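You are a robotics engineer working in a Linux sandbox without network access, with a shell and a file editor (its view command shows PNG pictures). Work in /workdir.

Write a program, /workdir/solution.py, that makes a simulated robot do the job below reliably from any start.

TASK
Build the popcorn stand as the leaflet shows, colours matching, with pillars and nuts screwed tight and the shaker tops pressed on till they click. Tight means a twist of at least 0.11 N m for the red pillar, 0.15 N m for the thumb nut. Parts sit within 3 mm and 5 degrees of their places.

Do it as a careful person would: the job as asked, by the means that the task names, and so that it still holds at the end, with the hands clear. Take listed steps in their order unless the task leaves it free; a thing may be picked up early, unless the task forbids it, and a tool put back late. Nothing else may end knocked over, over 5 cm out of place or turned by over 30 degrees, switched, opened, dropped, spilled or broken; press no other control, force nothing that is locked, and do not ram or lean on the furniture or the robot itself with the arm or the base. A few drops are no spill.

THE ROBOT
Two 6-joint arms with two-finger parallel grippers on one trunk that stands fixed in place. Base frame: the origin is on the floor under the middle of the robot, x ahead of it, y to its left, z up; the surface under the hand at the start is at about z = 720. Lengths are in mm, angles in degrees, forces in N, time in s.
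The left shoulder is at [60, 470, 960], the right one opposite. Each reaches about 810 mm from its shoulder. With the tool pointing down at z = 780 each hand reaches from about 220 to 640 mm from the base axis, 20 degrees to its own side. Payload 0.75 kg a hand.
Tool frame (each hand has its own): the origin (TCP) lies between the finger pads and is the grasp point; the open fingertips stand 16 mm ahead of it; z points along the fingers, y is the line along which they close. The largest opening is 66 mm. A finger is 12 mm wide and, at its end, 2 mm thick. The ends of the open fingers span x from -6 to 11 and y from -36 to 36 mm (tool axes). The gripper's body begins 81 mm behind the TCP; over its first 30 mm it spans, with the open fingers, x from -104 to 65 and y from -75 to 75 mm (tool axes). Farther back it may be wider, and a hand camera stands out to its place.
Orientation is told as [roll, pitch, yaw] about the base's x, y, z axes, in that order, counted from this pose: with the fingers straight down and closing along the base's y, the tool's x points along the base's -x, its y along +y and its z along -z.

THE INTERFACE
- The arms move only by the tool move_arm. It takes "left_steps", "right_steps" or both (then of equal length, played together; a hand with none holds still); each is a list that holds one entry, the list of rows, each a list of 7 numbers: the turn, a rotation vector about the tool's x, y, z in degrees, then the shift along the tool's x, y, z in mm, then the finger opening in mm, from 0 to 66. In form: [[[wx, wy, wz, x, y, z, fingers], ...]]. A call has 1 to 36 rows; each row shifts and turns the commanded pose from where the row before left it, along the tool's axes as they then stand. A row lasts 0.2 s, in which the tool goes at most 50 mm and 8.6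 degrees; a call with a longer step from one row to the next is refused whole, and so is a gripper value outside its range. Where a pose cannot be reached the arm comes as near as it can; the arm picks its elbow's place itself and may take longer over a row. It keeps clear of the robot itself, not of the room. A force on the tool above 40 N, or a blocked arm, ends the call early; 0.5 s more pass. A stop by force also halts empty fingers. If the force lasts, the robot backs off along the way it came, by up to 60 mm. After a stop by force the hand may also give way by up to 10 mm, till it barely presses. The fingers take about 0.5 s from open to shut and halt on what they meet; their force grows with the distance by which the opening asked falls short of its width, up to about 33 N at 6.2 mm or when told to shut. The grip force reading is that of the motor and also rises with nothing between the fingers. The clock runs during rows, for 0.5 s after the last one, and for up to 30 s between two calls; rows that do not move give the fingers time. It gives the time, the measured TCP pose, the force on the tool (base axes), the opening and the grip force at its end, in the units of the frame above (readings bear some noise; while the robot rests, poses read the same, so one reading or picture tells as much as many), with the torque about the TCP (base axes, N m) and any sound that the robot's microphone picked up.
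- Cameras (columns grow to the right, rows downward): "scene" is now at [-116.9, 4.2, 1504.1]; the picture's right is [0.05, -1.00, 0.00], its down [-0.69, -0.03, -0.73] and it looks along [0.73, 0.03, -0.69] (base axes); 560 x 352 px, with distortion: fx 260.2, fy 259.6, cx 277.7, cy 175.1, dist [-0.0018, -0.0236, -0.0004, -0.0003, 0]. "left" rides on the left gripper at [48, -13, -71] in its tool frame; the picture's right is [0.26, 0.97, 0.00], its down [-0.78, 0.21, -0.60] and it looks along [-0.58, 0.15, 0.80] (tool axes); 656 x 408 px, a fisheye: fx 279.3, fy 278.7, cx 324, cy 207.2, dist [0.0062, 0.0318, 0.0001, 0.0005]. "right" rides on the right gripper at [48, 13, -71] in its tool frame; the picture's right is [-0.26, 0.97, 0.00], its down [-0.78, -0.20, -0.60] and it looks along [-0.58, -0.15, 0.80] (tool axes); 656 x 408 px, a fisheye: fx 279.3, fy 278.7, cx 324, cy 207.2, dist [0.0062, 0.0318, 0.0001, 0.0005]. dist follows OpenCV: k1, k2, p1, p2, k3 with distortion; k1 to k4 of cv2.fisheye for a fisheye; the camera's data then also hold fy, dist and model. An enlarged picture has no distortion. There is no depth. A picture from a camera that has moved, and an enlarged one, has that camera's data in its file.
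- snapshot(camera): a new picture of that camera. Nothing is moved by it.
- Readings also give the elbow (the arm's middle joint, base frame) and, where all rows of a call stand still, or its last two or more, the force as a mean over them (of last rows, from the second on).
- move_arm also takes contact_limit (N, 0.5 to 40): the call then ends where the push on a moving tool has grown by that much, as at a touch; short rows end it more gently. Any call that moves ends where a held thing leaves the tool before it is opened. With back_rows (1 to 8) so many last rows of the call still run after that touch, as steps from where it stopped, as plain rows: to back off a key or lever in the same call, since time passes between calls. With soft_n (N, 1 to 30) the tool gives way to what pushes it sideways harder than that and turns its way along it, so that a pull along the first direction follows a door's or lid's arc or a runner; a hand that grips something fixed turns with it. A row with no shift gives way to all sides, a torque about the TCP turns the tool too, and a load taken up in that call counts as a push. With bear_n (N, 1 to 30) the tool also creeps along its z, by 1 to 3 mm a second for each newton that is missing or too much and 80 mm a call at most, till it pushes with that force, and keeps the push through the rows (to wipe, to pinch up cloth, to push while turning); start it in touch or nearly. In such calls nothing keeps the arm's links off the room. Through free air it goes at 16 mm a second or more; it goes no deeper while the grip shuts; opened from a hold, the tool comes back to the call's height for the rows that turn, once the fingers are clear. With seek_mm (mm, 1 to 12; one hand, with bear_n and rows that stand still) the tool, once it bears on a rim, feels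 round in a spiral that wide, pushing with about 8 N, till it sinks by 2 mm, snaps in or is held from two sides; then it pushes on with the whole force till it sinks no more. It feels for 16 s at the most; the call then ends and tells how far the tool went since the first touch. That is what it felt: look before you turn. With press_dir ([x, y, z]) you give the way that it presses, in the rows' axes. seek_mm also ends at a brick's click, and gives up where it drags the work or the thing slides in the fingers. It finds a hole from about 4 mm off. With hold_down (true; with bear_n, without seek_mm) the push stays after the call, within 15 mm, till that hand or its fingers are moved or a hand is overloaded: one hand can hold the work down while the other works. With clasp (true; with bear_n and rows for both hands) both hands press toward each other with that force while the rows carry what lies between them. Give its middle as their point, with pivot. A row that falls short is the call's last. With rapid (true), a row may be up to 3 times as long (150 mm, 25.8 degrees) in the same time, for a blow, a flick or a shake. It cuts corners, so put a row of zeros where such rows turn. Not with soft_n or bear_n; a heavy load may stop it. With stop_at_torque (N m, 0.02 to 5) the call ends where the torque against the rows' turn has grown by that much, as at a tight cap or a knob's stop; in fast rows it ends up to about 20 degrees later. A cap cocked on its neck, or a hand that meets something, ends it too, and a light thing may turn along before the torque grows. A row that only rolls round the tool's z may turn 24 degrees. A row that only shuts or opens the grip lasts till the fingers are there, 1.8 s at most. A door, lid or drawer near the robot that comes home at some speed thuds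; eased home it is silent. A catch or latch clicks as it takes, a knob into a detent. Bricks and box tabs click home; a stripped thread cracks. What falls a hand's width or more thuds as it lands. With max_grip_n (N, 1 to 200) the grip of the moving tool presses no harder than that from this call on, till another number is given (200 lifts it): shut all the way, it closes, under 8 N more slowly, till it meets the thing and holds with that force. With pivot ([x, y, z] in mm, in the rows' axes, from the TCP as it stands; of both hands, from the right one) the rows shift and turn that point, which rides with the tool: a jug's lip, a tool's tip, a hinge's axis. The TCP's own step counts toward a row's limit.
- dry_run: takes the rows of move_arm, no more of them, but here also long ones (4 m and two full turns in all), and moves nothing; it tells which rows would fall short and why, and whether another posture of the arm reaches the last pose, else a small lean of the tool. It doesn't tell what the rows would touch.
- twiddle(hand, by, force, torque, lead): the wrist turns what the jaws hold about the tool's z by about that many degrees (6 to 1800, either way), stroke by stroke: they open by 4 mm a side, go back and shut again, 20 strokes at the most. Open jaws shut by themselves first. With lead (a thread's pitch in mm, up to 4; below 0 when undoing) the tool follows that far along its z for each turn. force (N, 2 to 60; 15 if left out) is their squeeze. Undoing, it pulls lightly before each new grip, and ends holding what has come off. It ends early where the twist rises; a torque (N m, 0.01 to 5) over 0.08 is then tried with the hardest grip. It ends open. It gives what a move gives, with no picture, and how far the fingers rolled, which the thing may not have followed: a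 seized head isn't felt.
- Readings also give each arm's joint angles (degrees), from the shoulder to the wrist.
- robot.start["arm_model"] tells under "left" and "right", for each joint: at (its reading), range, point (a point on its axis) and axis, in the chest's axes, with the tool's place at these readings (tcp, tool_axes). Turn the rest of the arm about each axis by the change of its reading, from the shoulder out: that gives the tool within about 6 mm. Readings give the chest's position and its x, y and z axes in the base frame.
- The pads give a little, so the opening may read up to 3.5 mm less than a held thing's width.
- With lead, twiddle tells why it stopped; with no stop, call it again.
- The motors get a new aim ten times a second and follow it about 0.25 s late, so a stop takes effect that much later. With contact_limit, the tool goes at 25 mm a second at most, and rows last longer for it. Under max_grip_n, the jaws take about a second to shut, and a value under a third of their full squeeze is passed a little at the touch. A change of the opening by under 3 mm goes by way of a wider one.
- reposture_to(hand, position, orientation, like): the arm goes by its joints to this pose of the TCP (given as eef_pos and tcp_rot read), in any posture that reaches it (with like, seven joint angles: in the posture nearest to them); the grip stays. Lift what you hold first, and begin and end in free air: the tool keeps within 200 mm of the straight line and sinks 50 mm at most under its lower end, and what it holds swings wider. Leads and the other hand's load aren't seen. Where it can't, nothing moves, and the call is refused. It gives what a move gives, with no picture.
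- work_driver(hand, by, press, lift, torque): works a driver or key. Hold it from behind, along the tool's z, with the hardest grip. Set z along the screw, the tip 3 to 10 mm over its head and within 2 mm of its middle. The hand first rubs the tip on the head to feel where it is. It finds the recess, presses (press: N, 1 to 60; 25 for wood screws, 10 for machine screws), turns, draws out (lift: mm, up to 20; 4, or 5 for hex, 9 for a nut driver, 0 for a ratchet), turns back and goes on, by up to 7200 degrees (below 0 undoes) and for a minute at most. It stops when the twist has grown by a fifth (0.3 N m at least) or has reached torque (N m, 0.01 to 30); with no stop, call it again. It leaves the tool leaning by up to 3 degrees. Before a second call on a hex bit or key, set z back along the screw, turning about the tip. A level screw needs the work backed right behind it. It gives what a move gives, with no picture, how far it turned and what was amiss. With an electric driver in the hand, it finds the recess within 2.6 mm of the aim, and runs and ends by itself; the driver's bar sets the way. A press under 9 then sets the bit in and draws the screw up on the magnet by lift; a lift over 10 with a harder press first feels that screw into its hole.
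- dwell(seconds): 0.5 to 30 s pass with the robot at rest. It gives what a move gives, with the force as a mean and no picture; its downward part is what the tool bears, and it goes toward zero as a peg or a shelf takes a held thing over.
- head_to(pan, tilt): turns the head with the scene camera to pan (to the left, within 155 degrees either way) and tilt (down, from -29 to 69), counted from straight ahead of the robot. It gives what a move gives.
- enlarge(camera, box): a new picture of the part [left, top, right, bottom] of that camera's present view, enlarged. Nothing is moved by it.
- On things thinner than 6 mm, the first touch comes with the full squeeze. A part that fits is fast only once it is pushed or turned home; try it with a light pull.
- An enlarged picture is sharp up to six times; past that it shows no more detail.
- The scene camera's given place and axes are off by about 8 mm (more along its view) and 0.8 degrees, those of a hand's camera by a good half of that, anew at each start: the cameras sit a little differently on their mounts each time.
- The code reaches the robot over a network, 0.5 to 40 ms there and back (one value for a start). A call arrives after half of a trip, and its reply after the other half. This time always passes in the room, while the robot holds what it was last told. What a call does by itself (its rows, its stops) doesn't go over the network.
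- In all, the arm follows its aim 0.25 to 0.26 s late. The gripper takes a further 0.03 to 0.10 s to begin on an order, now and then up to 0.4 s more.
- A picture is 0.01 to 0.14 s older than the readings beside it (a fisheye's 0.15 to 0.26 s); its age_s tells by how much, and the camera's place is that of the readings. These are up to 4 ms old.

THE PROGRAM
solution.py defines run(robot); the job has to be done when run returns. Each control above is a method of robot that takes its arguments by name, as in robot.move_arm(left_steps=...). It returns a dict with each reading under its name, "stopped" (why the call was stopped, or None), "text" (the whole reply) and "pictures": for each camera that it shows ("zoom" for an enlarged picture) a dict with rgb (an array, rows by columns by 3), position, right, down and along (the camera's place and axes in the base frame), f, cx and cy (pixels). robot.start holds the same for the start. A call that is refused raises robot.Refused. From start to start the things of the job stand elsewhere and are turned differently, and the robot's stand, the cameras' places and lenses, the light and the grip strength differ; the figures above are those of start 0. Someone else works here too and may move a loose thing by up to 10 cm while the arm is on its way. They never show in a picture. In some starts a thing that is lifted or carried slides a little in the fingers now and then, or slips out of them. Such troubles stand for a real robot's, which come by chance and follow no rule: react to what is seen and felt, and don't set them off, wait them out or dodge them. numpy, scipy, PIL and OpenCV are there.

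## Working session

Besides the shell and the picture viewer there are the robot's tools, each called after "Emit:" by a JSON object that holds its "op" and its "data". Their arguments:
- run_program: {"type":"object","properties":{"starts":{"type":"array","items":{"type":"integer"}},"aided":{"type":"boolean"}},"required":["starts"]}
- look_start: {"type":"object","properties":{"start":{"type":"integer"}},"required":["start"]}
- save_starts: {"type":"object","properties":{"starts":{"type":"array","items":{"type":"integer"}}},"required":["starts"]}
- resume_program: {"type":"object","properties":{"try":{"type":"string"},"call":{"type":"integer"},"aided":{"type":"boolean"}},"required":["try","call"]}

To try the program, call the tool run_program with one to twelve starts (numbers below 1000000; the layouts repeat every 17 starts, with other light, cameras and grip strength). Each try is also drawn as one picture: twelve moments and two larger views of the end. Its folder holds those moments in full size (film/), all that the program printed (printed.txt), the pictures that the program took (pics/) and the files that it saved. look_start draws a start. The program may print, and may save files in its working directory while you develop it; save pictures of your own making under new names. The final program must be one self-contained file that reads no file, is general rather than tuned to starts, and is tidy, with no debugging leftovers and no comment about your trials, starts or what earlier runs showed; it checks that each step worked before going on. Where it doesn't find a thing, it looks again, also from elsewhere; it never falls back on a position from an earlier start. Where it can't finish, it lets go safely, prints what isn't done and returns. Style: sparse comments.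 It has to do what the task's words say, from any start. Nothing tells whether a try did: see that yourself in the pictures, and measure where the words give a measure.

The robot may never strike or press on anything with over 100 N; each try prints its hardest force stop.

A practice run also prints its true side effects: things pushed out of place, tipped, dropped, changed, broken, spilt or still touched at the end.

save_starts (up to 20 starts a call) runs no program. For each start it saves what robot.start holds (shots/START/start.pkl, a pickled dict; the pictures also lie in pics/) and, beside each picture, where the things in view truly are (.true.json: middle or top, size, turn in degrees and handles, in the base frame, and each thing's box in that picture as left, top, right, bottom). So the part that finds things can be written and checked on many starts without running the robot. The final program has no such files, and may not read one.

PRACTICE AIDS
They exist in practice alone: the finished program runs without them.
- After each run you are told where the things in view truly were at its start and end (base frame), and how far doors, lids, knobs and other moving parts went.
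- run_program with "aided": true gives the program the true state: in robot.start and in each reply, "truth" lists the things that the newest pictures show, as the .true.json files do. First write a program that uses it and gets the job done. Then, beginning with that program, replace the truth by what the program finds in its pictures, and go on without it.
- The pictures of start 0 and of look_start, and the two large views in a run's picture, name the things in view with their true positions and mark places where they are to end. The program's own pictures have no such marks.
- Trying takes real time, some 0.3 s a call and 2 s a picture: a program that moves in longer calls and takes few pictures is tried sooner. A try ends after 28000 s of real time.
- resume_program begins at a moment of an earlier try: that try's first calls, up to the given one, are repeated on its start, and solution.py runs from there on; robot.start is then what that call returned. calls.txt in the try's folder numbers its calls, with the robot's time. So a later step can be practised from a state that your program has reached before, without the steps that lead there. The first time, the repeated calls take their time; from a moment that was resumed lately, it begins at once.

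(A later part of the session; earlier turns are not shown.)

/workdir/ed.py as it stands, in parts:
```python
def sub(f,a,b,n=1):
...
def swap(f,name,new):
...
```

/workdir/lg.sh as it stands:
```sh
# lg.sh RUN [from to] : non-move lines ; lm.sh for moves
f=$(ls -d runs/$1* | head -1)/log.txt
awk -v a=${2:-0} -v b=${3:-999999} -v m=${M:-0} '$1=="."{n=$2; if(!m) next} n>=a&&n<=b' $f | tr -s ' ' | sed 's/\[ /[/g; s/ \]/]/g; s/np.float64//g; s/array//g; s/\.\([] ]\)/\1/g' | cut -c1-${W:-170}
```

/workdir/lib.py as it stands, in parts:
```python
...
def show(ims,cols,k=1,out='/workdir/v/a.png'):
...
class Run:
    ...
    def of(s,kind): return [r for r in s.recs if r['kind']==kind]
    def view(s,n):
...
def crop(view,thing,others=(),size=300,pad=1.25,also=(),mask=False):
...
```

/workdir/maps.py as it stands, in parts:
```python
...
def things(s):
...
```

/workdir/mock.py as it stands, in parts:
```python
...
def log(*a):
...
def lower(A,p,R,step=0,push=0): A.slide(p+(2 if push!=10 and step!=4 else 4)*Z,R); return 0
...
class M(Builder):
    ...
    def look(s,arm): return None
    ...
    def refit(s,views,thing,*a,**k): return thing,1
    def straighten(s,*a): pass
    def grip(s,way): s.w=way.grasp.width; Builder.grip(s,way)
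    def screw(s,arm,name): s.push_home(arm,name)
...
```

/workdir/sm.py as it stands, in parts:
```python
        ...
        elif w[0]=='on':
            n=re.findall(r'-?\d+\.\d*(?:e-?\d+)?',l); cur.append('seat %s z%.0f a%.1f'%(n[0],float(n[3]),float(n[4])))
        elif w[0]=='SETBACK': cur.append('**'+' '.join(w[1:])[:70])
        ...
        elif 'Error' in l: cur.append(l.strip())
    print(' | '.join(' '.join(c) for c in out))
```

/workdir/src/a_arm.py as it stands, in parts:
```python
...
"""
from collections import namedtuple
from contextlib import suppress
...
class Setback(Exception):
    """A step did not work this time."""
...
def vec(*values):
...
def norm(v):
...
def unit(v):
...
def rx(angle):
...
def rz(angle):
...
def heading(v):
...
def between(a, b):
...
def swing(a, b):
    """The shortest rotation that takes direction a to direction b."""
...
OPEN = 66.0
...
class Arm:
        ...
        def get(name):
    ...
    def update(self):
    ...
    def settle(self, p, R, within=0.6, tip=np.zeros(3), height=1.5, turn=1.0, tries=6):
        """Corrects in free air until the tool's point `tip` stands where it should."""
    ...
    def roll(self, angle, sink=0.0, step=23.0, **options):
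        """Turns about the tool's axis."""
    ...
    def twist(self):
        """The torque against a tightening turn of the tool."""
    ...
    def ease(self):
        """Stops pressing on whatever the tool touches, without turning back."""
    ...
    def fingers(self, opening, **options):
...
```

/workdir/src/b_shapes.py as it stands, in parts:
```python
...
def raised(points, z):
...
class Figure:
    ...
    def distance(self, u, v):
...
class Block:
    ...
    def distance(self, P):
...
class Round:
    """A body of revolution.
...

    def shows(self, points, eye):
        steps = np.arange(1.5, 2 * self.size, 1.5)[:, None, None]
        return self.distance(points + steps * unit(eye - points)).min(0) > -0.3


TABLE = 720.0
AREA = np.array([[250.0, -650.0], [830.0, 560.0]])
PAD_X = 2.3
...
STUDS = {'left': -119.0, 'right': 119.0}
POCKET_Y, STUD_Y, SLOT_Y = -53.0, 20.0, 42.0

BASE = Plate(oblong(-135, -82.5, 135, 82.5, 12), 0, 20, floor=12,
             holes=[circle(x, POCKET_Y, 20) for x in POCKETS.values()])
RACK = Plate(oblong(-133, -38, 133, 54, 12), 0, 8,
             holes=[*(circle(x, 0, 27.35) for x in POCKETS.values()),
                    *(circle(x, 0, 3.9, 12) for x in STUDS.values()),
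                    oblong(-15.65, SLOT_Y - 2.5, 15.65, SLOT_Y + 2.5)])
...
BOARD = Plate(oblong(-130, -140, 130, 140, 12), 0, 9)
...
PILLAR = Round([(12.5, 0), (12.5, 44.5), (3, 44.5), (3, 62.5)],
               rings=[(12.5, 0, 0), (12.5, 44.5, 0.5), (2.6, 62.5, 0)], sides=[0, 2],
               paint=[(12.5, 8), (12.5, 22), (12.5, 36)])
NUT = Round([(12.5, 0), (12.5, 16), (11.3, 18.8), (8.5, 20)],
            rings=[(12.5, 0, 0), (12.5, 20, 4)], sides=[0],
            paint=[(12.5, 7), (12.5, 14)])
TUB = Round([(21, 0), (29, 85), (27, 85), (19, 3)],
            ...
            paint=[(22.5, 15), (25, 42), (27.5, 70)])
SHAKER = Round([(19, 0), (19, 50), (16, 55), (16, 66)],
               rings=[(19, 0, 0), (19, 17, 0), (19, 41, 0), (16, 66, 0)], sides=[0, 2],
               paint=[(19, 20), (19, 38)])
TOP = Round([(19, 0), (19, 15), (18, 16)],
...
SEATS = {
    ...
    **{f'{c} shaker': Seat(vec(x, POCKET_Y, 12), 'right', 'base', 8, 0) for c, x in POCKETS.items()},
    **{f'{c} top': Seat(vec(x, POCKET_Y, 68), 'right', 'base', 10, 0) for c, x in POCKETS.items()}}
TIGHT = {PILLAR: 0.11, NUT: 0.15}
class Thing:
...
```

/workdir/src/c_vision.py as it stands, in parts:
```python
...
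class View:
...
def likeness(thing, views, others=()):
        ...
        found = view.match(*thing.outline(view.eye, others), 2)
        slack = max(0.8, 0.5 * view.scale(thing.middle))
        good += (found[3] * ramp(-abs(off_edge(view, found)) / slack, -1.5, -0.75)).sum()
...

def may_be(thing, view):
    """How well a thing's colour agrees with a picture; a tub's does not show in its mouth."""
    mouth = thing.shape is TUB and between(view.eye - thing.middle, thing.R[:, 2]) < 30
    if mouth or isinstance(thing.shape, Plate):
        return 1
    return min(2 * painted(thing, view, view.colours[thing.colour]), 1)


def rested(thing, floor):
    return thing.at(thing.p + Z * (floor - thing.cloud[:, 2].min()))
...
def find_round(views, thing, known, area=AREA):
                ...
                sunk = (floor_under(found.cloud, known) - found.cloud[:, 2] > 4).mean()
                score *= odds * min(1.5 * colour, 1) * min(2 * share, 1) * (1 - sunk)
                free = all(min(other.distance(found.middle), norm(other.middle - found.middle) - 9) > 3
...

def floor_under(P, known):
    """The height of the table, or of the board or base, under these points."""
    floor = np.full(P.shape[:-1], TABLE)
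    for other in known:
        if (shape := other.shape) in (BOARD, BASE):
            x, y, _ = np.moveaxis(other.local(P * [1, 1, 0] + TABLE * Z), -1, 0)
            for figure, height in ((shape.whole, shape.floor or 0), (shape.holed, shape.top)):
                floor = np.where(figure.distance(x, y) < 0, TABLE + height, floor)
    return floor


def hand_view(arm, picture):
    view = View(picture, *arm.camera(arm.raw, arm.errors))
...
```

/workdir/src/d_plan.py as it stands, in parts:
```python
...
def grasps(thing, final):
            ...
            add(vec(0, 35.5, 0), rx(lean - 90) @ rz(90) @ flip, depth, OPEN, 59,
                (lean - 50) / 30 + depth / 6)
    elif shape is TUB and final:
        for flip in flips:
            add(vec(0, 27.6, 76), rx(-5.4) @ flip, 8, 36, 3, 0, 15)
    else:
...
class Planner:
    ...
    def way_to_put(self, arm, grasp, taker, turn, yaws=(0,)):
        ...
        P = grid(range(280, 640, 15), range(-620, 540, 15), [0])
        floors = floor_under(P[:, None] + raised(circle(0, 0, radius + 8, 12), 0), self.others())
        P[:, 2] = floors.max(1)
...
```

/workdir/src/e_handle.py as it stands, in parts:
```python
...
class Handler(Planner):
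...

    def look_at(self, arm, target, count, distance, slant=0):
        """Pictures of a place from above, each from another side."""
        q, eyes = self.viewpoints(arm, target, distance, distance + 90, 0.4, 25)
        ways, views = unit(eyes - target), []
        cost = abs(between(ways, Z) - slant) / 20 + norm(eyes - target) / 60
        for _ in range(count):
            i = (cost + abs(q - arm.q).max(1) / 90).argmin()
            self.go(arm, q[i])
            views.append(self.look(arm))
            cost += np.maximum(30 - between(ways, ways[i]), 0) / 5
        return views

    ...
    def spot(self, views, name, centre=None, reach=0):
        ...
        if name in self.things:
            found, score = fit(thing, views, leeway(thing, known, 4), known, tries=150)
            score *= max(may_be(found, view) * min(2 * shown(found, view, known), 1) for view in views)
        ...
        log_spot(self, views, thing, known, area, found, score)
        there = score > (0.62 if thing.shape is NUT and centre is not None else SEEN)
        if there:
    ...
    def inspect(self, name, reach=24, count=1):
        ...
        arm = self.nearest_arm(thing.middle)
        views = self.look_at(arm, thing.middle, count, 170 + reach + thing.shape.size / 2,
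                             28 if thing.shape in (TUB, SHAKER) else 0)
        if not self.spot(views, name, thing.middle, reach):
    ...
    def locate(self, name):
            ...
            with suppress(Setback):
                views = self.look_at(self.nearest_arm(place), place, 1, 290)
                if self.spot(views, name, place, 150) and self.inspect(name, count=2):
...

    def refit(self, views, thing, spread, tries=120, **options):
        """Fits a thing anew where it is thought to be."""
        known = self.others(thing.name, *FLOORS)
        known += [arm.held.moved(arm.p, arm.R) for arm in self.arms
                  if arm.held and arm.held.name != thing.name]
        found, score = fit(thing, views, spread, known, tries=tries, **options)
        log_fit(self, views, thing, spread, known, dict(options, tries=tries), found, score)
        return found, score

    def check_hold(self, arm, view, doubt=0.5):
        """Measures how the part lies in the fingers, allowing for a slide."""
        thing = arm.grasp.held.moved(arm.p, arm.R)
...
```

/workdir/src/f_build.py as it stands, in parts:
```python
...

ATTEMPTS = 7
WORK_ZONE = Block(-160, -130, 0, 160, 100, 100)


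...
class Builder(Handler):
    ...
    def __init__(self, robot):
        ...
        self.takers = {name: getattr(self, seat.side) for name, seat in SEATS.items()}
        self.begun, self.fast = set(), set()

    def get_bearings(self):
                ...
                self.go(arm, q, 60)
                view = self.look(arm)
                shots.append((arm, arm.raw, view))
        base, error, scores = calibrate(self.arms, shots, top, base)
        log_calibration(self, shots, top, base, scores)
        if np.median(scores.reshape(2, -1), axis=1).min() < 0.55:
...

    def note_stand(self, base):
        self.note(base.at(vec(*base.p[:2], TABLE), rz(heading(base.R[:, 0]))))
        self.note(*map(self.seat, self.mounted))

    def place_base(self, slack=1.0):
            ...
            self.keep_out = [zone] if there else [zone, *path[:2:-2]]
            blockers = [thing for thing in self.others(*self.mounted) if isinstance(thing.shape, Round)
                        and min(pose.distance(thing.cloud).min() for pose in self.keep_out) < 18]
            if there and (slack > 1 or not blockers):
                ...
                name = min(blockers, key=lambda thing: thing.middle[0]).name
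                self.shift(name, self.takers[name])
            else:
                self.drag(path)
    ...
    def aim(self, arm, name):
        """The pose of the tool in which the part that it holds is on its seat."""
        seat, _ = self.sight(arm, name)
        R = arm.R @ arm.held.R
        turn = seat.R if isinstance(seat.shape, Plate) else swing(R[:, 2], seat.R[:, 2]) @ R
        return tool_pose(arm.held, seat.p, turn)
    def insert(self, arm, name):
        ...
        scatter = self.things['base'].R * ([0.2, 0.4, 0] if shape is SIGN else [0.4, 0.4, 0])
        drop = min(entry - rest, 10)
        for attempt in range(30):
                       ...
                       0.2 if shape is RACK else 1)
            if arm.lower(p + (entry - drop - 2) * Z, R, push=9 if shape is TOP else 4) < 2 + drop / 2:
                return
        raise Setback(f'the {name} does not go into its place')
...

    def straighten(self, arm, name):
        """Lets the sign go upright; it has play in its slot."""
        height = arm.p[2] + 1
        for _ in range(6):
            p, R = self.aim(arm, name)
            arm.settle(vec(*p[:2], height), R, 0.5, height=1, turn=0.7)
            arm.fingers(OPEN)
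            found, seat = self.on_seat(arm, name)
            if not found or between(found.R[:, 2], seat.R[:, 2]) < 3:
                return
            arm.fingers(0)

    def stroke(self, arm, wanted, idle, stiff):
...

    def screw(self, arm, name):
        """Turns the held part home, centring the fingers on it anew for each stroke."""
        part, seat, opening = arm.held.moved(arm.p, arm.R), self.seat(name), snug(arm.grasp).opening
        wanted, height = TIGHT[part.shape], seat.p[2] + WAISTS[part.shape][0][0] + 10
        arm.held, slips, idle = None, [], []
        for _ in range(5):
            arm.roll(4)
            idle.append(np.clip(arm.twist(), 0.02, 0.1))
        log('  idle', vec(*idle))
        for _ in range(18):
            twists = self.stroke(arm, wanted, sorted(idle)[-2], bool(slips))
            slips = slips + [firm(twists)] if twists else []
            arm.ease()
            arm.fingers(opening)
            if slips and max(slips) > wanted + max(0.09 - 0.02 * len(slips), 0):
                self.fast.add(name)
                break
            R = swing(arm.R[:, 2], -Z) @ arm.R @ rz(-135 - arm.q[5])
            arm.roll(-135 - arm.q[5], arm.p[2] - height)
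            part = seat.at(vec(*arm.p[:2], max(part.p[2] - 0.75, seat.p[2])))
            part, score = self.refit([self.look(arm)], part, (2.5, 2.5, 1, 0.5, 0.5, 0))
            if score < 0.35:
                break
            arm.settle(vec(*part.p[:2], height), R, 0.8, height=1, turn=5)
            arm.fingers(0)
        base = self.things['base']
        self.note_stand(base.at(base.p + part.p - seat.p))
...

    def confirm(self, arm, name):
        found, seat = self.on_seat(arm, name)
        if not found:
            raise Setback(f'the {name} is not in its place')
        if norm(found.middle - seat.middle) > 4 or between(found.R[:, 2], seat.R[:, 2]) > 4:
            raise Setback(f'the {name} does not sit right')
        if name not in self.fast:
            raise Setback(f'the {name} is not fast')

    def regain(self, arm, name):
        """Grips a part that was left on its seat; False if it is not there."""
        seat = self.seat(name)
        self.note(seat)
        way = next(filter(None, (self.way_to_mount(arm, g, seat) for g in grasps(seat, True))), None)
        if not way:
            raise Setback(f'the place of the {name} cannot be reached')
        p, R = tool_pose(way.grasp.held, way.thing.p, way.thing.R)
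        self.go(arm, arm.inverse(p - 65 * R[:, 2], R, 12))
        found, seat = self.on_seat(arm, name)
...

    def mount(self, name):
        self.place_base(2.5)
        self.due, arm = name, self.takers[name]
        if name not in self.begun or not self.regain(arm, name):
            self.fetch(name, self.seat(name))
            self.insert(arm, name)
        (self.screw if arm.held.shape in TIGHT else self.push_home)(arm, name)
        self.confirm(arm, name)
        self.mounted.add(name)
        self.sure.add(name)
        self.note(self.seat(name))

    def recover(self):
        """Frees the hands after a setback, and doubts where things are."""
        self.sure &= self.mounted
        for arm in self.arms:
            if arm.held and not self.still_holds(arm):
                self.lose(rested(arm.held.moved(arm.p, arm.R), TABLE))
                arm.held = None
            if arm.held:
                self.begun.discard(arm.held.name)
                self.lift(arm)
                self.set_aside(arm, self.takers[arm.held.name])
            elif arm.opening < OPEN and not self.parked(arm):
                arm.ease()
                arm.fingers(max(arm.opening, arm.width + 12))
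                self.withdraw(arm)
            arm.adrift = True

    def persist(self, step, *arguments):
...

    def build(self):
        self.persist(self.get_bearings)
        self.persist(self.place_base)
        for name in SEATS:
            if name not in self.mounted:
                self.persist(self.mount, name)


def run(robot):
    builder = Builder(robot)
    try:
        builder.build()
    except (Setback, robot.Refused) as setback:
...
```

```bash
cd /workdir; export OMP_NUM_THREADS=1 OPENBLAS_NUM_THREADS=1; python - <<'E'
from ed import *
sub('b','POCKET_Y, STUD_Y, SLOT_Y = -53.0, 20.0, 42.0','POCKET_Y, STUD_Y, SLOT_Y = -53.0, 22.0, 42.0')
sub('b','(2.6, 62.5, 0)]','(2.2, 62.5, 0)]')
sub('b','paint=[(12.5, 7), (12.5, 14)])','paint=[(12.5, 7), (12.5, 14), (7, 20)])')
sub('b','''SHAKER = Round([(19, 0), (19, 50), (16, 55), (16, 66)],
               rings=[(19, 0, 0), (19, 17, 0), (19, 41, 0), (16, 66, 0)], sides=[0, 2],
               paint=[(19, 20), (19, 38)])''','''SHAKER = Round([(19, 0), (19, 50), (17.8, 52.8), (15.4, 55), (15.4, 64.5), (13.9, 66)],
               rings=[(19, 0, 0), (19, 19, 0), (19, 41, 0), (19, 54, 4), (15.4, 66, 1.5)], sides=[0, 3],
               paint=[(19, 22), (19, 38)])''')
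sub('b','''    def shows(self, points, eye):
''','''    def facing(self, eye):
        """How squarely each spot of paint shows from `eye`."""
        rise = self.distance(self.paint + 4 * unit(eye - self.paint)) / 4
        return np.clip(4 * rise - 0.5, 0, 1)

    def shows(self, points, eye):
''')
swap('c','painted','''def painted(thing, view, tint, shifts=0, unseen=0):
    """How much of a round thing's coloured surface shows that colour; `unseen` if none is in view."""
    pixels = view.project(thing.place(thing.shape.paint) + shifts)
    facing = thing.shape.facing(thing.local(view.eye))
    share = sample(tint, pixels) @ facing / (0.3 if thing.shape is TUB else 0.5)
    return np.minimum((share + unseen) / (sample(view.mask, pixels) @ facing + 1), 1)
''')
swap('c','may_be','''def may_be(thing, view):
    """How well a thing's colour agrees with a picture."""
    if isinstance(thing.shape, Plate):
        return 1
    return min(2 * painted(thing, view, view.colours[thing.colour], unseen=1), 1)
''')
sub('c','slack = max(0.8, 0.5','slack = max(1.0, 0.5')
E
cat > tspot.py <<'E'
"""tspot.py RUN.. : true and false scores of spot()"""
from lib import *
import lib
from collections import defaultdict
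P=defaultdict(list); N=defaultdict(list); got={}
lib.log_spot=lambda B,views,thing,known,area,found,score: got.update(f=found,s=score)
def spot(views,thing,known,centre,reach,there=True):
    H=Handler.__new__(Handler); H.things={t.name:t for t in known}; H.parts={thing.name:thing}
    if there: H.things[thing.name]=thing
    H.spot(views,thing.name,centre,reach); return got['f'],got['s']
ims=[]
for name in sys.argv[1:]:
    R=Run(name); seen=set()
    for r in R.of('spot'):
        t=r['thing']
        if not isinstance(t.shape,Round) or R.by[r['views'][0]['V']]['kind']!='view' or not r['true']: continue
        c=(r['area'][0]+r['area'][1])/2; reach=(r['area'][1]-r['area'][0])[0]/2
        if reach>30 or norm(c-r['true']['centre'][:2])>20: continue
        views=[R.view(v) for v in r['views']]; f,s=spot(views,t,r['known'],c,reach); k=t.name.split()[1]+' lying'*(r['true']['tilt']>45)
        e=norm(f.middle-r['true']['centre']); P[k].append(s if e<13 else -s)
        if s<.55 or e>13: print('weak',name,r['n'],t.name,round(s,2),round(e)); ims.append(crop(views[0],f,r['known'],200,2))
        if (t.name,*(c//30)) in seen: continue
        seen.add((t.name,*(c//30))); o=f.at(f.p); o.name='x'
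        f,s=spot(views,t,r['known']+[o],c,130,False); N[t.name.split()[1]].append(s)
        if s>.42: print('false',name,r['n'],t.name,round(s,2),f.middle.round(),round(f.tilt)); ims.append(crop(views[0],f,r['known'],200,2))
for k in sorted(P): print('P',k,len(P[k]),np.sort(P[k])[:6],np.median(P[k]).round(2))
for k in sorted(N): print('N',k,len(N[k]),np.sort(N[k])[-6:])
if ims: show(ims,6,out='v/a%s.png'%sys.argv[1][-1])
E
(python tspot.py 035_start13 035_start10 > /tmp/a.txt 2>&1 &  python tspot.py 035_start2 035_start15 035_start7 > /tmp/b.txt 2>&1; wait); cat /tmp/a.txt /tmp/b.txt
```

```text
false 035_start13 84 left nut 0.55 [489. -17. 745.] 82
false 035_start13 84 right nut 0.76 [487. -14. 750.] 36
false 035_start13 560 left nut 0.53 [379.  87. 750.] 7
false 035_start13 697 right nut 0.6 [ 646. -445.  742.] 80
false 035_start10 111 right nut 0.73 [474. 118. 750.] 3
P nut 14 [0.89 0.91 0.91 0.93 0.93 0.94] 0.96
P pillar 7 [0.67 0.67 0.72 0.74 0.76 0.77] 0.74
P shaker 8 [0.7  0.72 0.72 0.74 0.75 0.81] 0.75
P shaker lying 2 [0.66 0.68] 0.67
P top 9 [0.86 0.89 0.9  0.91 0.93 0.93] 0.93
P tub 3 [0.76 0.84 0.88] 0.84
N nut 7 [0.36 0.53 0.55 0.6  0.73 0.76]
N pillar 6 [0.   0.   0.   0.   0.   0.09]
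N shaker 9 [0.   0.   0.   0.04 0.06 0.17]
N top 4 [0.   0.   0.   0.01]
N tub 3 [0 0 0]
false 035_start2 687 right nut 0.52 [ 377. -150.  750.] 24
weak 035_start2 1203 blue shaker 0.66 16
weak 035_start2 1271 blue shaker 0.45 3
false 035_start15 117 left nut 0.66 [500. -14. 745.] 74
false 035_start15 117 right nut 0.76 [495. -10. 752.] 42
false 035_start7 113 right nut 0.73 [472.  -6. 750.] 34
P nut 23 [0.67 0.68 0.72 0.73 0.82 0.88] 0.94
P pillar 12 [0.62 0.69 0.73 0.81 0.82 0.83] 0.83
P shaker 7 [-0.66  0.45  0.7   0.72  0.78  0.8 ] 0.72
P top 10 [0.74 0.83 0.84 0.84 0.89 0.92] 0.9
P tub 8 [0.76 0.79 0.81 0.82 0.83 0.85] 0.82
N nut 10 [0.07 0.1  0.52 0.66 0.73 0.76]
N pillar 9 [0.   0.   0.   0.   0.   0.02]
N shaker 6 [0.   0.   0.   0.   0.03 0.06]
N top 7 [0.   0.   0.   0.   0.   0.02]
N tub 6 [0.   0.   0.   0.   0.   0.09]
```

```bash
cd /workdir; python -c "
import cv2,numpy as np
a,b=cv2.imread('v/a3.png'),cv2.imread('v/a2.png'); w=max(a.shape[1],b.shape[1]); cv2.imwrite('v/a.png',np.vstack([np.pad(i,((0,0),(0,w-i.shape[1]),(0,0))) for i in (a,b)]))"
```

```text
(no output)
```

View /workdir/v/a.png

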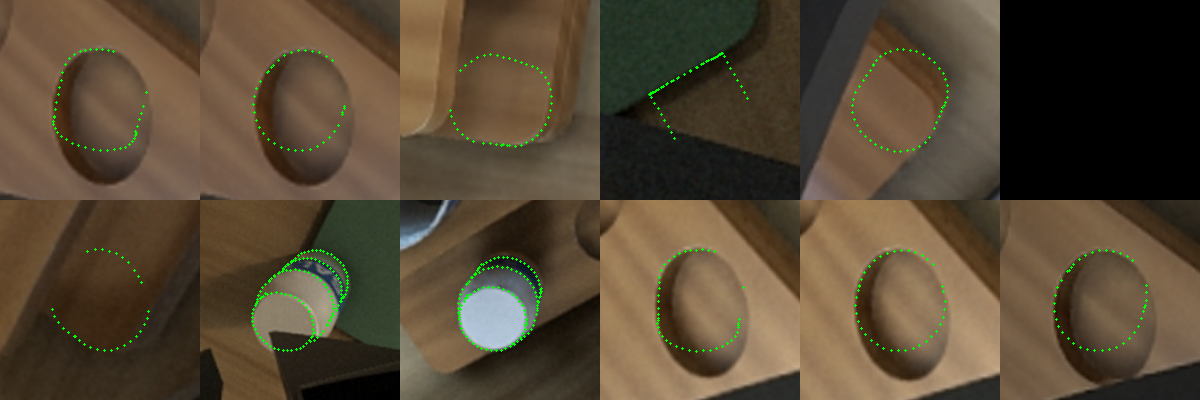

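```bash
cd /workdir; export OMP_NUM_THREADS=1 OPENBLAS_NUM_THREADS=1; cat > hist.py <<'E'
"""hist.py RUN word.. : true poses over time"""
from lib import *
R=Run(sys.argv[1])
for w in sys.argv[2:]:
    last=None; out=[]
    for r in R.recs:
        for t in r.get('truth',[]):
            if w in t['name']:
                k=(*map(int,t['centre']),t['tilt'])
                if last is None or abs(np.subtract(k,last)).max()>1: out.append('%d:%s'%(r['n'],','.join(map(str,k)))); last=k
    print(w,' '.join(out[-14:]))
E
python hist.py 035_start13 sign "blue striped" "red striped" base; python hist.py 035_start2 sign "blue striped"; bash lg.sh 035_start10 740 770
```

```text
sign 15:658,295,775,2 862:657,300,820,1 866:362,-39,856,0 869:366,-38,842,0 881:367,-37,838,4 899:368,-39,820,0
blue striped 15:702,-508,763,0 934:702,-508,816,1 937:329,29,853,2 940:326,28,840,1 962:326,28,783,0
red striped 15:449,-287,772,0 1031:448,-286,823,1 1034:324,-107,856,1 1038:324,-105,838,1 1057:326,-102,783,0
base 15:553,-9,736,0 214:339,-39,736,0 235:320,-36,736,0 327:318,-35,736,0 360:316,-33,736,0 439:314,-34,736,0 456:313,-36,736,0 640:310,-34,736,0 656:309,-32,736,0 682:308,-30,736,0 761:306,-31,736,0 771:305,-34,736,0 800:304,-36,736,0 830:304,-38,736,0
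sign 15:658,295,775,2 880:658,296,822,2 883:364,-45,860,1 886:368,-45,845,1 901:368,-45,820,1 910:372,-45,820,6 917:369,-44,820,0
blue striped 15:723,-286,763,0 943:723,-285,809,0 955:350,-444,763,0 971:354,-444,815,0 975:331,23,862,1 978:329,25,843,1 1006:333,24,783,0
 fit 743 screw right nut 0.87 d [-0.2 -1.9 -0.4] r [0 -0 -0] ERR [-2.3 1 0.1] tilt 0
 stroke [0.27 0.27]
 fit 755 sight rack 0.55 d [2.8 -6.8 -0.5] r [-0 -0 -2.3] ERR [-2.6 -4.8 -0] tilt 0 yaw -0.3
 fit 755 on_seat right nut 0.79 d [0.4 6.2 0.9] r [0.6 -0 -0] ERR [-2.9 0.8 0.9] tilt 0
 fit 755 on_seat right nut 0.75 d [1 5.6 -1.5] r [2.1 1.8 -0] ERR [-2.3 0.2 3.6] tilt 0
 on seat right nut 0.79 [0.39 6.17 0.9] 0.6
SETBACK 755 the right nut does not sit right
STEP 758 t 986.9 real 951 mount right nut
 spot 762 base 0.51 [302.1 -31.2 729.8] tilt 0 ERR [-1.9 0.8 -0.7] tilt 0 yaw -0.5
 fit 765 sight rack 0.87 d [1.6 -0.9 -0.8] r [-0.2 -0.2 0.2] ERR [-2.4 0.6 -0.3] tilt 0 yaw -0.3
 fit 765 on_seat right nut 0.75 d [0.3 0.8 0.2] r [-0 -0.3 0] ERR [-2.9 0.8 0.3] tilt 0
 fit 765 on_seat right nut 0.78 d [1.1 0.7 -2.6] r [0.5 1.7 -0] ERR [-2.1 0.7 2.6] tilt 0
 on seat right nut 0.27 [0.32 0.76 0.16] 0.3
```

```bash
cd /workdir; export OMP_NUM_THREADS=1 OPENBLAS_NUM_THREADS=1; cat ed.py build.py; cat mock.py mockall.sh
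```

```text
def sub(f,a,b,n=1):
    import glob
    f=glob.glob('/workdir/src/%s_*.py'%f)[0] if len(f)==1 else f
    s=open(f).read(); assert a in s,(f,a); assert n!=1 or s.count(a)==1,('many',a); open(f,'w').write(s.replace(a,b))
def swap(f,name,new):
    "replace def name (function or method) by new text"
    import glob,re
    f=glob.glob('/workdir/src/%s_*.py'%f)[0]; s=open(f).read()
    m=re.search(r'^( *)def %s\('%name,s,re.M); ind=len(m.group(1))
    e=re.search(r'\n+(?= {0,%d}[^ \n]|\Z)'%ind,s[m.end():]); end=m.end()+e.start()
    open(f,'w').write(s[:m.start()]+new.strip('\n')+s[end:] if new else s[:m.start()].rstrip('\n')+s[end:])
"""build.py final | dev [until=NAME] [most=N] [from=RUN:STEPNAME|RUN:call] [test=file]"""
import sys,glob,re,pickle,base64,ast
src=''.join(open(f).read() for f in sorted(glob.glob('/workdir/src/[a-z]_*.py')))
def records(run):
    with open(glob.glob('/workdir/runs/%s*'%run)[0]+'/rec.pkl','rb') as f:
        while True:
            try: yield pickle.load(f)
            except EOFError: return
if __name__=='__main__':
  if sys.argv[1]=='final':
    src=''.join(l for l in src.splitlines(True) if not re.match(r'\s*log(_\w+)?\(',l) and '#dbg' not in l)
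    print('long lines',[i+1 for i,l in enumerate(src.splitlines()) if len(l)>104])
  else:
    src+=open('/workdir/src/dbg.py').read()
    for k,v in (a.split('=') for a in sys.argv[2:]):
        if k=='from':
            run,at=v.split(':'); r=next(r for r in records(run) if r['kind']=='state' and at in(r['step'][-1],str(r['n'])))
            print('resume at call',r['n']); src+='G["state"]=%r\n'%base64.b64encode(pickle.dumps(r))
        elif k=='test': src+=open(v).read()+'\nG["test"]=test\n'
        else: src+='G[%r]=%r\n'%(k,int(v) if v.isdigit() else v)
  ast.parse(src); open('/workdir/solution.py','w').write(src); print(len(src.splitlines()),'lines')
"ideal robot + perfect vision: planner feasibility on the layouts"
from tfind import *
import lib
V='-v' in sys.argv
EV=[]
def log(*a):
    if V: print(*a)
    if a[0].strip() in('shift','drag'): EV.append(' '.join(map(str,a)).strip().replace('array','').replace('np.float64',''))
lib.log=log
for k in 'log_step log_view log_spot log_fit log_calibration'.split(): setattr(lib,k,lambda *a:None)
def sb(B,e):
    import traceback
    fr=[f for f,_ in traceback.walk_tb(e.__traceback__)]; x=''
    if 'free way' in str(e):
        l=fr[-1].f_locals; i=(l['gap']-l['wanted']).argmin(); A=l['arm']; p,R=A.forward(l['path'][i:i+1])
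        x=(i,len(l['up']),len(l['over']),len(l['path']),p[0].round(),l['gap'][i].round(),l['wanted'][i].round(),min(l['solids'],key=lambda t:gaps(A,p,R,max(A.opening,A.width),[t],A.held)).name)
    EV.append('SETBACK %s %s %s'%(e,'>'.join(f.f_code.co_name for f in fr[1:]),' '.join(map(str,x))))
lib.log_setback=sb
START=pickle.load(open('runs/025_start46/d.pkl','rb'))['start']
class Rob:
    start=START
    class Refused(Exception): pass
def send(A,aims,**o):
    for aim in aims:
        A.aim=np.array(aim); A.raw=A.aim.copy(); A.update(); B.rows+=1
        if not A.reaches(A.q,-1.01): EV.append('UNREACH %s %s %s'%(sys._getframe(3).f_code.co_name,A.held and A.held.name,A.q.round())); break
    B.rows+=2.5; A.stopped=None
    A.width=A.opening or B.w; return True
Arm.send=send; Arm.anchor=lambda A:None; Arm.sag=staticmethod(lambda q:np.zeros(6)); lib.FRICTION=np.full(6,1e-6)
def lower(A,p,R,step=0,push=0): A.slide(p+(2 if push!=10 and step!=4 else 4)*Z,R); return 0
Arm.lower=lower
class M(Builder):
    rows=0
    def look(s,arm): return None
    def spot(s,views,name,*a):
        s.note(s.things.get(name) or s.parts[name]); return True
    def refit(s,views,thing,*a,**k): return thing,1
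    def straighten(s,*a): pass
    def grip(s,way): s.w=way.grasp.width; Builder.grip(s,way)
    def screw(s,arm,name): s.push_home(arm,name)
    def get_bearings(s): pass
Arm.clicked=lambda A:True; lib.may_be=lib.likeness=lambda *a:1; real_shown=shown
def layout(L):
    s=34+L; v=top_view(s); T=true_things(L); out=fixtures(v,s); out[0].name='base'
    for th in round_parts():
        c=sorted([x for x in T if TN[' '.join([th.colour,th.name.split()[-1]])] in x['name']],key=lambda x:-x['centre'][1])
        i=int(th.name.startswith('right'))
        if i>=len(c):
            sg=out[2].p; c.append(dict(centre=[sg[0]+62,sg[1]+10,730] if L!=8 else [700,-330,728],tilt=0)); print('   hidden',th.name)
        t=c[i]; R=np.eye(3)
        if t['tilt']>60:
            R=max((lying(th.shape,y) for y in range(0,360,6)),key=lambda R:fit(th.at(vec(*t['centre'])-R@th.shape.middle,R),[v],(2,2,1,1,1,2),tries=0)[1])
        elif t['tilt']>8:
            R=max((rz(y)@ry(t['tilt']) for y in range(0,360,10)),key=lambda R:min(o.distance(th.at(vec(*t['centre'])-R@th.shape.middle,R).cloud).min() for o in out if o.name!='table'))
        out.append(th.at(vec(*t['centre'])-R@th.shape.middle,R))
    return out
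for L in map(int,[a for a in sys.argv[1:] if a!='-v']):
    EV.clear(); lib.shown=real_shown; things=layout(L); lib.shown=lambda *a:0
    B=M(Rob()); B.note(*things); B.sure.add('base'); t=time.time()
    for A in B.arms: B.park(A)
    try: B.build()
    except Setback as e: EV.append('FAILED')
    print('L',L,'cpu',round(time.time()-t),'robot',round(B.rows*.2))
    for e in dict.fromkeys(EV): print('    ',e)
export OMP_NUM_THREADS=1 OPENBLAS_NUM_THREADS=1; python mock.py 0 1 2 3 4 5 6 7 >/tmp/a.txt 2>&1 & python mock.py 8 9 10 11 12 13 14 15 16 >/tmp/b.txt 2>&1; wait; cat /tmp/a.txt /tmp/b.txt | grep -e SETBACK -e FAILED -e UNREACH -e "^L" -e Error -e "line " | tr -d "()[]'" | tr -s ' ' | sed 's/\.,/,/g' | cut -c1-180
```

```bash
cd /workdir; export OMP_NUM_THREADS=1 OPENBLAS_NUM_THREADS=1; python - <<'E'
from ed import *
sub('b','''TABLE = 720.0
''','''class Stack:
    """The shape of several things that stand on one another."""

    def __init__(self, things):
        self.things, self.middle = things, things[0].middle

    def outline(self, eye):
        outlines = [thing.outline(eye, [other for other in self.things[1:] if other is not thing])
                    for thing in self.things]
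        return [np.vstack(part) for part in zip(*outlines)]


TABLE = 720.0
''')
sub('b',"'right', 'base', 10, 0) for c","'right', f'{c} shaker', 10, 0)\n       for c")
swap('c','floor_under','''def floor_under(P, known):
    """The height of the table, or of the board, base or rack, under these points."""
    floor = np.full(P.shape[:-1], TABLE)
    for other in known:
        if (shape := other.shape) in (BOARD, BASE, RACK):
            level = other.p[2] if shape is RACK else TABLE
            x, y, _ = np.moveaxis(other.local(P * [1, 1, 0] + level * Z), -1, 0)
            for figure, height in ((shape.whole, shape.floor), (shape.holed, shape.top)):
                if height:
                    floor = np.maximum(floor, (figure.distance(x, y) < 0) * (level + height))
    return floor
''')
sub('c','''def rested(thing, floor):''','''def borrowed(thing, view, known):
    """The share of a nut's outline that runs along edges of plates, which look much like it."""
    if thing.shape is not NUT:
        return 0
    edges = [other.place(raised(other.shape.points, z)) for other in known
             if isinstance(other.shape, Plate) for z in (other.shape.bottom, other.shape.top)]
    pixels = view.project(thing.outline(view.eye)[0])
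    apart = norm(pixels[:, None] - view.project(np.vstack(edges))).min(1)
    return (apart < 3 * view.scale(thing.middle)).mean()


def rested(thing, floor):''')
sub('c','''                score *= odds * min''','''                score -= max(min(borrowed(found, view, known) for view in views) - 0.2, 0)
                score *= odds * min''')
swap('e','look_at','''    def look_at(self, arm, target, count, distance, slant=0):
        """Yields pictures of a place from above, each from another side."""
        q, eyes = self.viewpoints(arm, target, distance, distance + 90, 0.4, 25)
        ways = unit(eyes - target)
        cost = abs(between(ways, Z) - slant) / 20 + norm(eyes - target) / 60
        for _ in range(count):
            i = (cost + abs(q - arm.q).max(1) / 90).argmin()
            self.go(arm, q[i])
            yield self.look(arm)
            cost += np.maximum(30 - between(ways, ways[i]), 0) / 5
''')
sub('e','''        views = self.look_at(arm, thing.middle, count, 170 + reach + thing.shape.size / 2,
                             28 if thing.shape in (TUB, SHAKER) else 0)''','''        views = list(self.look_at(arm, thing.middle, count, 170 + reach + thing.shape.size / 2,
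                                  28 if thing.shape in (TUB, SHAKER) else 0))''')
sub('e','views = self.look_at(self.nearest_arm(place), place, 1, 290)','views = list(self.look_at(self.nearest_arm(place), place, 1, 290))')
sub('e','found, score = fit(thing, views, leeway(thing, known, 4), known, tries=150)','found, score = self.refit(views, thing, leeway(thing, known, 4), 150)')
sub('e','(0.62 if thing.shape is NUT','(0.55 if thing.shape is NUT')
swap('e','refit','''    def refit(self, views, thing, spread, tries=120, **options):
        """Fits a thing anew where it is thought to be; the base is sought with all that is on it."""
        riders = sorted(self.mounted) if thing.shape is BASE and tries else []
        known = self.others(thing.name, *FLOORS, *riders)
        known += [arm.held.moved(arm.p, arm.R) for arm in self.arms
                  if arm.held and arm.held.name != thing.name]
        stack = Stack([part.within(thing.p, thing.R) for part in (thing, *map(self.things.get, riders))])
        found, score = fit(Thing('', stack, thing.p, thing.R), views, spread, known, tries=tries, **options)
        log_fit(self, views, thing, spread, known, dict(options, tries=tries), thing.at(found.p, found.R), score)
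        return thing.at(found.p, found.R), score
''')
swap('f','note_stand','''    def note_stand(self, base):
        self.note(base.at(vec(*base.p[:2], TABLE), rz(heading(base.R[:, 0]))))
        self.note(*map(self.seat, self.begun & set(self.things)))
''')
sub('f','''            blockers = [thing for thing in self.others(*self.mounted) if isinstance(thing.shape, Round)
''','''            blockers = [thing for thing in self.others(*self.begun)
                        if isinstance(thing.shape, Round) and self.cleared[thing.name] < 3
''')
sub('f','''                self.shift(name, self.takers[name])
''','''                self.cleared[name] += 1
                self.shift(name, self.takers[name])
''')
sub('f','self.begun, self.fast = set(), set()','self.begun, self.fast, self.cleared = set(), set(), Counter()')
sub('a','from collections import namedtuple','from collections import Counter, namedtuple')
swap('f','sight','''    def sight(self, view, name):
        """A part's seat as it shows in a picture."""
        base, score = self.refit([view], self.things['base'], (3, 3, 1, 0.3, 0.3, 1), 250,
                                 pivot=self.seat(name).p)
        if score < 0.3:
            self.sure.discard('base')
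            raise Setback('the stand is no longer where it was')
        self.note_stand(base)
        level, guide = self.things['base'], self.things[SEATS[name].guide]
        seat = self.seat(name).within(guide.p, guide.R)
        guide = guide.within(level.p, level.R).moved(base.p, base.R)
        found, score = self.refit([view], guide, (1, 1, 0.5, 0.2, 0.2, 0.3), 0, pivot=guide.place(seat.p))
        guide = found if score > 0.45 else guide
        return seat.moved(guide.p, guide.R)
''')
sub('f','''        seat, _ = self.sight(arm, name)
        R = arm.R @ arm.held.R
''','''        view = self.look(arm)
        self.check_hold(arm, view)
        seat, R = self.sight(view, name), arm.R @ arm.held.R
''')
sub('f','drop = min(entry - rest, 10)','drop = entry if shape is RACK else min(entry - rest, 10)')
sub('f','''            if arm.lower(p + (entry - drop - 2) * Z, R, push=9 if shape is TOP else 4) < 2 + drop / 2:
''','''            left = arm.lower(p + (entry - drop - 2) * Z, R, push=9 if shape is TOP else 4) - 2
            if left < min(drop / 2, 4):
''')
swap('f','straighten','''    def straighten(self, arm, name):
        """Lets the sign go upright; it has play in its slot."""
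        height = arm.p[2] + 1
        for _ in range(6):
            p, R = self.aim(arm, name)
            arm.settle(vec(*p[:2], height), R, 0.5, height=1, turn=0.7)
            arm.fingers(arm.grasp.opening)
            found, _, lean = self.on_seat(self.look(arm), name)
            if not found or lean < 3:
                return
            arm.fingers(0)
''')
swap('f','stroke','''    def stroke(self, arm, wanted, stiff):
        """Turns the part once; tells whether it has grown stiff and whether it took the twist."""
        def stopped_at(torque, turn, step):
            return not arm.roll(turn, turn / 360, step, stop_at_torque=torque) and 'torque' in arm.stopped

        if stiff and stopped_at(wanted + 0.01, 24, 4):
            log('  stroke test passed')
            return True, True
        if not stopped_at(0.12, max(135 - arm.q[5], 10), 14) and arm.twist() < 0.17:
            return False, False
        twists = []
        while len(twists) < 6 and firm(twists) < wanted + WRIST_FRICTION:
            arm.roll(4)
            twists.append(arm.twist())
        log('  stroke', vec(*twists))
        return True, firm(twists) >= wanted + WRIST_FRICTION
''')
sub('f','ATTEMPTS = 7\n','ATTEMPTS = 7\nWRIST_FRICTION = 0.1\n')
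swap('f','screw','''    def screw(self, arm, name):
        """Turns the held part home, centring the fingers on it anew for each stroke."""
        part, seat, opening = arm.held.moved(arm.p, arm.R), self.seat(name), snug(arm.grasp).opening
        height = seat.p[2] + WAISTS[part.shape][0][0] + 10
        arm.held, stiff = None, False
        self.note(seat)
        for _ in range(14):
            stiff, tight = self.stroke(arm, TIGHT[part.shape], stiff)
            arm.ease()
            arm.fingers(opening)
            if tight:
                self.fast.add(name)
                break
            R = swing(arm.R[:, 2], -Z) @ arm.R @ rz(-135 - arm.q[5])
            arm.roll(-135 - arm.q[5], arm.p[2] - height)
            part = seat.at(vec(*arm.p[:2], max(part.p[2] - 0.75, seat.p[2])))
            part, score = self.refit([self.look(arm)], part, (2.5, 2.5, 1, 0.5, 0.5, 0))
            if score < 0.35:
                break
            arm.settle(vec(*part.p[:2], height), R, 0.8, height=1, turn=5)
            arm.fingers(0)
        base = self.things['base']
        self.note_stand(base.at(base.p + part.p - seat.p))
        arm.fingers(opening)
        self.withdraw(arm)
''')
swap('f','on_seat','''    def on_seat(self, view, name):
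        """A part as it is seen on or near its seat, or None; its offset and its lean."""
        seat = self.sight(view, name)
        fits = [self.refit([view], seat.at(seat.p + height * Z), spread) for height, spread in (
            (0, (1.5, 1.5, 1.5, 3, 3, 0.5)), (min(SEATS[name].entry, 14) / 2, (2, 2, 4, 5, 5, 1)))]
        found, score = fits[int(fits[1][1] > fits[0][1] + 0.1)]
        score *= 1 if seat.shape is NUT else may_be(found, view)
        offset, lean = found.middle - seat.middle, between(found.R[:, 2], seat.R[:, 2])
        log('  on seat', name, round(score, 2), offset, lean.round(1))
        return found if score > 0.45 else None, offset, lean

    def glances(self, arm, place):
        """Yields a picture from where the hand is, if it is near, and then from other sides."""
        if norm(arm.p - place) < 150:
            yield self.look(arm)
        arm.opening = OPEN
        yield from self.look_at(arm, place, 2, 190, 25)
''')
swap('f','confirm','''    def confirm(self, arm, name):
        """Makes sure that a part is in its place; tells whether it is also home and fast."""
        seat, seen = self.seat(name), None
        spare = 0 if name in self.fast else SEATS[name].rest + 2
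        self.note(seat)
        for view in self.glances(arm, seat.middle):
            found, offset, lean = self.on_seat(view, name)
            if found and max(norm(offset[:2]), abs(offset[2]) - spare) < 3.5 and lean < 4 + spare:
                return name in self.fast
            if found and isinstance(seat.shape, Plate) and offset[2] < 2.5 and lean < 9:
                return seat.shape is RACK
            seen = found or seen
        self.begun.discard(name)
        self.fast.discard(name)
        self.lose(rested(seat, TABLE))
        self.note(*filter(None, [seen]))
        raise Setback(f'the {name} is not in its place')
''')
swap('f','regain','''    def regain(self, arm, name):
        """Grips a part that is in its place."""
        seat = self.seat(name)
        way = next(filter(None, (self.way_to_mount(arm, g, seat) for g in grasps(seat, True))), None)
        if not way:
            raise Setback(f'the place of the {name} cannot be reached')
        self.grip(way)
''')
swap('f','mount','''    def mount(self, name):
        self.place_base(2.5)
        self.due, arm = name, self.takers[name]
        if name not in self.begun:
            self.fetch(name, self.seat(name))
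            self.insert(arm, name)
        elif not self.confirm(arm, name):
            self.regain(arm, name)
        if arm.held:
            (self.screw if arm.held.shape in TIGHT else self.push_home)(arm, name)
            if not self.confirm(arm, name):
                raise Setback(f'the {name} is not home and fast')
        self.mounted.add(name)
        self.sure.add(name)

    def review(self):
        """Looks the stand over and takes back the parts that no longer seem to be in place."""
        doubtful = {name for name in self.mounted if self.things[name].shape not in (RACK, *TIGHT)}
        self.right.opening = OPEN
        for view in self.look_at(self.right, self.things['base'].middle + 50 * Z, 3, 240, 25):
            for name in sorted(doubtful):
                found, offset, lean = self.on_seat(view, name)
                if found and norm(offset) < 3.5 and lean < 4:
                    doubtful.remove(name)
            if not doubtful:
                break
        log('  doubtful', doubtful)
        self.mounted -= doubtful
''')
swap('f','build','''    def build(self):
        self.persist(self.get_bearings)
        self.persist(self.place_base)
        self.mount_all()
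        self.persist(self.review)
        self.mount_all()

    def mount_all(self):
        for name in SEATS:
            if name not in self.mounted:
                self.persist(self.mount, name)
''')
sub('d','''                (lean - 50) / 30 + depth / 6)
''','''                (lean - 50) / 30 + depth / 6)
        for x, flip in product((-45, 0), flips):
            add(vec(x, 82, 0), rx(-90) @ flip, 8, 30, 4, 5)
''')
E
cat >> mock.py <<'E'
E
sed -i 's/    def get_bearings(s): pass/    def get_bearings(s): pass\n    def review(s): pass/' mock.py
sed -i "s/H=Handler.__new__(Handler);/H=Handler.__new__(Handler); H.arms=[]; H.mounted=set(); lib.log_fit=lambda *a:None;/" tspot.py
(python tspot.py 035_start13 035_start10 > /tmp/a.txt 2>&1 &  python tspot.py 035_start2 035_start15 035_start7 > /tmp/b.txt 2>&1; wait); cat /tmp/a.txt /tmp/b.txt | grep -v "^[PN] \(top\|tub\|pil\|sha\)"; bash mockall.sh
```

```text
P nut 14 [0.89 0.91 0.91 0.93 0.93 0.94] 0.96
N nut 7 [0.15 0.22 0.22 0.36 0.36 0.38]
weak 035_start2 1203 blue shaker 0.66 16
weak 035_start2 1271 blue shaker 0.45 3
P nut 23 [0.67 0.68 0.72 0.73 0.82 0.88] 0.94
N nut 10 [0.07 0.1  0.14 0.23 0.24 0.28]
L 0 cpu 14 robot 527
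L 1 cpu 11 robot 545
L 2 cpu 17 robot 570
L 3 cpu 15 robot 610
L 4 cpu 20 robot 660
L 5 cpu 10 robot 573
 UNREACH travel None -8. 70. 24. -13. 109. -6.
L 6 cpu 9 robot 558
L 7 cpu 11 robot 544
L 8 cpu 28 robot 514
 SETBACK the blue top cannot be reached mount>fetch>shift>make_room 
 FAILED
L 9 cpu 15 robot 572
L 10 cpu 13 robot 554
L 11 cpu 12 robot 546
L 12 cpu 35 robot 388
 SETBACK the red tub cannot be reached mount>fetch>shift>make_room 
 FAILED
L 13 cpu 14 robot 605
L 14 cpu 8 robot 504
L 15 cpu 21 robot 565
L 16 cpu 21 robot 572
```

```bash
cd /workdir; export OMP_NUM_THREADS=1 OPENBLAS_NUM_THREADS=1; cat > tseat.py <<'E'
"""tseat.py RUN [n..]: replay on_seat/sight offline"""
from lib import *
import lib
R=Run(sys.argv[1]); ns=list(map(int,sys.argv[2:])); out=[]
lib.log=lambda *a: out.append(' '.join(map(str,a[2:])))
def lf(B,views,thing,spread,known,o,found,score):
    if sys._getframe(2).f_code.co_name=='sight':
        t=[t for t in views[0].rec['truth'] if TN.get(thing.name,thing.name) in t['name']]
        out.append('%s %.2f %s'%(thing.name,score,(found.middle-t[0]['centre'])[:2].round(1) if t else ''))
lib.log_fit=lf; done=set()
for r in R.of('fit'):
    if r['n'] in done or not (r['n'] in ns if ns else r['who']=='on_seat'): continue
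    done.add(r['n']); S=[s for s in R.of('state') if s['n']<r['n']][-1]; name=S['step'][-1]
    B=Builder.__new__(Builder); vars(B).update(S['B']); B.arms=[]; g=[x for x in R.of('fit') if x['n']==r['n'] and x['who']=='sight'][0]
    B.things=dict(B.things); B.note(*g['known'],g['thing']); B.begun=set(B.mounted); B.note_stand(B.things['base'])
    out.clear(); t=time.time(); B.on_seat(R.view(r['views'][-1]),name); print(r['n'],name,' | '.join(out),'%.1fs'%(time.time()-t))
E
python tseat.py 035_start13; python tseat.py 035_start2 1102 1142 1264; python tseat.py 035_start10 755 765
```

```text
382 left pillar base 0.86 [-3.2  0.9] | base 0.86 [-3.1  0.9] | 0.81 [ 0.33  0.69 -1.84] 0.4 0.2s
509 right pillar base 0.86 [-2.8 -0.1] | base 0.86 [-2.8 -0.1] | 0.78 [-0.58  0.22 -0.93] 0.5 0.2s
557 rack base 0.78 [-3.3  0.8] | base 0.97 [-3.3  0.8] | 0.87 [ 0.43 -0.67 -0.21] 0.9 0.2s
693 left nut base 0.76 [-4.   0.4] | rack 0.80 [-2.7  0.7] | 0.83 [-0.12  0.24 -0.22] 1.0 0.2s
830 right nut base 0.75 [-3.2  0. ] | rack 0.74 [-3.2 -0.1] | 0.52 [ 0.49  0.03 -0.22] 0.7 0.2s
908 sign base 0.83 [-1.8  1.2] | rack 0.91 [-1.7  0.9] | 0.98 [1.39 0.28 0.15] 0.6 0.3s
913 sign base 0.76 [-2.7  0.9] | rack 0.81 [-2.1  0.6] | 0.98 [ 1.77  0.56 -0.35] 1.5 0.3s
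962 blue tub base 0.74 [-3.8  0.2] | rack 0.68 [-3.7  0.1] | 0.52 [-0.03  0.2   1.01] 2.1 0.3s
1013 yellow tub base 0.69 [-2.4  0.6] | rack 0.63 [-2.6  0.8] | 0.78 [0.7  0.92 0.67] 1.6 0.3s
1057 red tub base 0.65 [-2.1  0.6] | rack 0.51 [-1.9  1. ] | 0.91 [-0.22  0.54  1.39] 1.1 0.3s
1102 blue shaker base 0.75 [-2.6  1. ] | base 0.88 [-2.6  1. ] | 0.87 [-0.36  0.83  1.85] 0.2 0.3s
1211 yellow shaker base 0.65 [-2.5  1.4] | base 0.82 [-2.4  1.1] | 0.79 [-0.41  0.83  1.44] 0.3 0.3s
1281 red shaker base 0.63 [-2.   1.5] | base 0.79 [-2.   1.1] | 0.79 [0.13 0.55 0.58] 0.1 0.4s
1328 blue top base 0.69 [-2.4  1.3] | blue shaker 0.90 [-2.7  1. ] | 0.86 [ 0.47 -0.16  0.46] 1.3 0.3s
1368 yellow top base 0.65 [-3.1  0.4] | yellow shaker 0.66 [-2.9 -0.1] | 0.84 [ 0.07 -0.06  0.53] 1.1 0.4s
1414 red top base 0.65 [-3.1  0.9] | red shaker 0.70 [-3.6  0.7] | 0.84 [ 0.01 -0.13  1.23] 1.1 0.4s
1102 red tub base 0.70 [2.2 2.6] | rack 0.38 [2.1 4.2] | 0.33 [2.19 0.38 0.13] 6.0 0.3s
1142 red tub base 0.71 [1.7 2.5] | rack 0.44 [1.5 4. ] | 0.33 [ 1.41 -0.06  0.05] 5.1 0.3s
1264 blue shaker base 0.74 [1.  2.1] | base 0.85 [1.1 2.1] | 0.86 [0.46 0.14 1.64] 0.7 0.3s
755 right nut base 0.78 [-2.1 -0.1] | rack 0.81 [-2.3  0.7] | 0.82 [0.24 0.85 0.01] 0.5 0.2s
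765 right nut base 0.85 [-2.3  0.1] | rack 0.88 [-2.4  0.6] | 0.77 [0.27 0.77 0.3 ] 0.6 0.2s
```

```bash
cd /workdir; python - <<'E'
from ed import *
sub('f','guide = found if score > 0.45 else guide','guide = found if score > 0.55 else guide')
sub('f','''        self.note(seat)
        for view in self.glances''','''        self.note(seat)
        if name in self.fast and seat.shape in TIGHT:
            return True
        for view in self.glances''')
sub('sm.py',"            v=re.findall(r'-?\\d\\.\\d*',l)\n","            v=re.findall(r'-?\\d\\.\\d*',l)\n            if 'test' in l: cur.append('Tok')\n")
sub('sm.py',"cur.append('seat %s z%.0f a%.1f'%(n[0],float(n[3]),float(n[4])))","n=list(map(float,n))\n            if (n[0]<.55 or max(map(abs,n[1:4]))>2.5 or n[4]>3) and not cur[0].startswith('review'): cur.append('seat %s (%.0f %.0f %.0f) a%.1f'%tuple(n[:5]))\n        elif w[0]=='doubtful': cur.append(l.strip())")
sub('sm.py',"print(' | '.join(' '.join(c) for c in out))","print(' | '.join(' '.join(c).replace(' peck1 ',' ').removesuffix(' peck1') for c in out))")
E
python build.py dev most=5
```

```text
2042 lines
```

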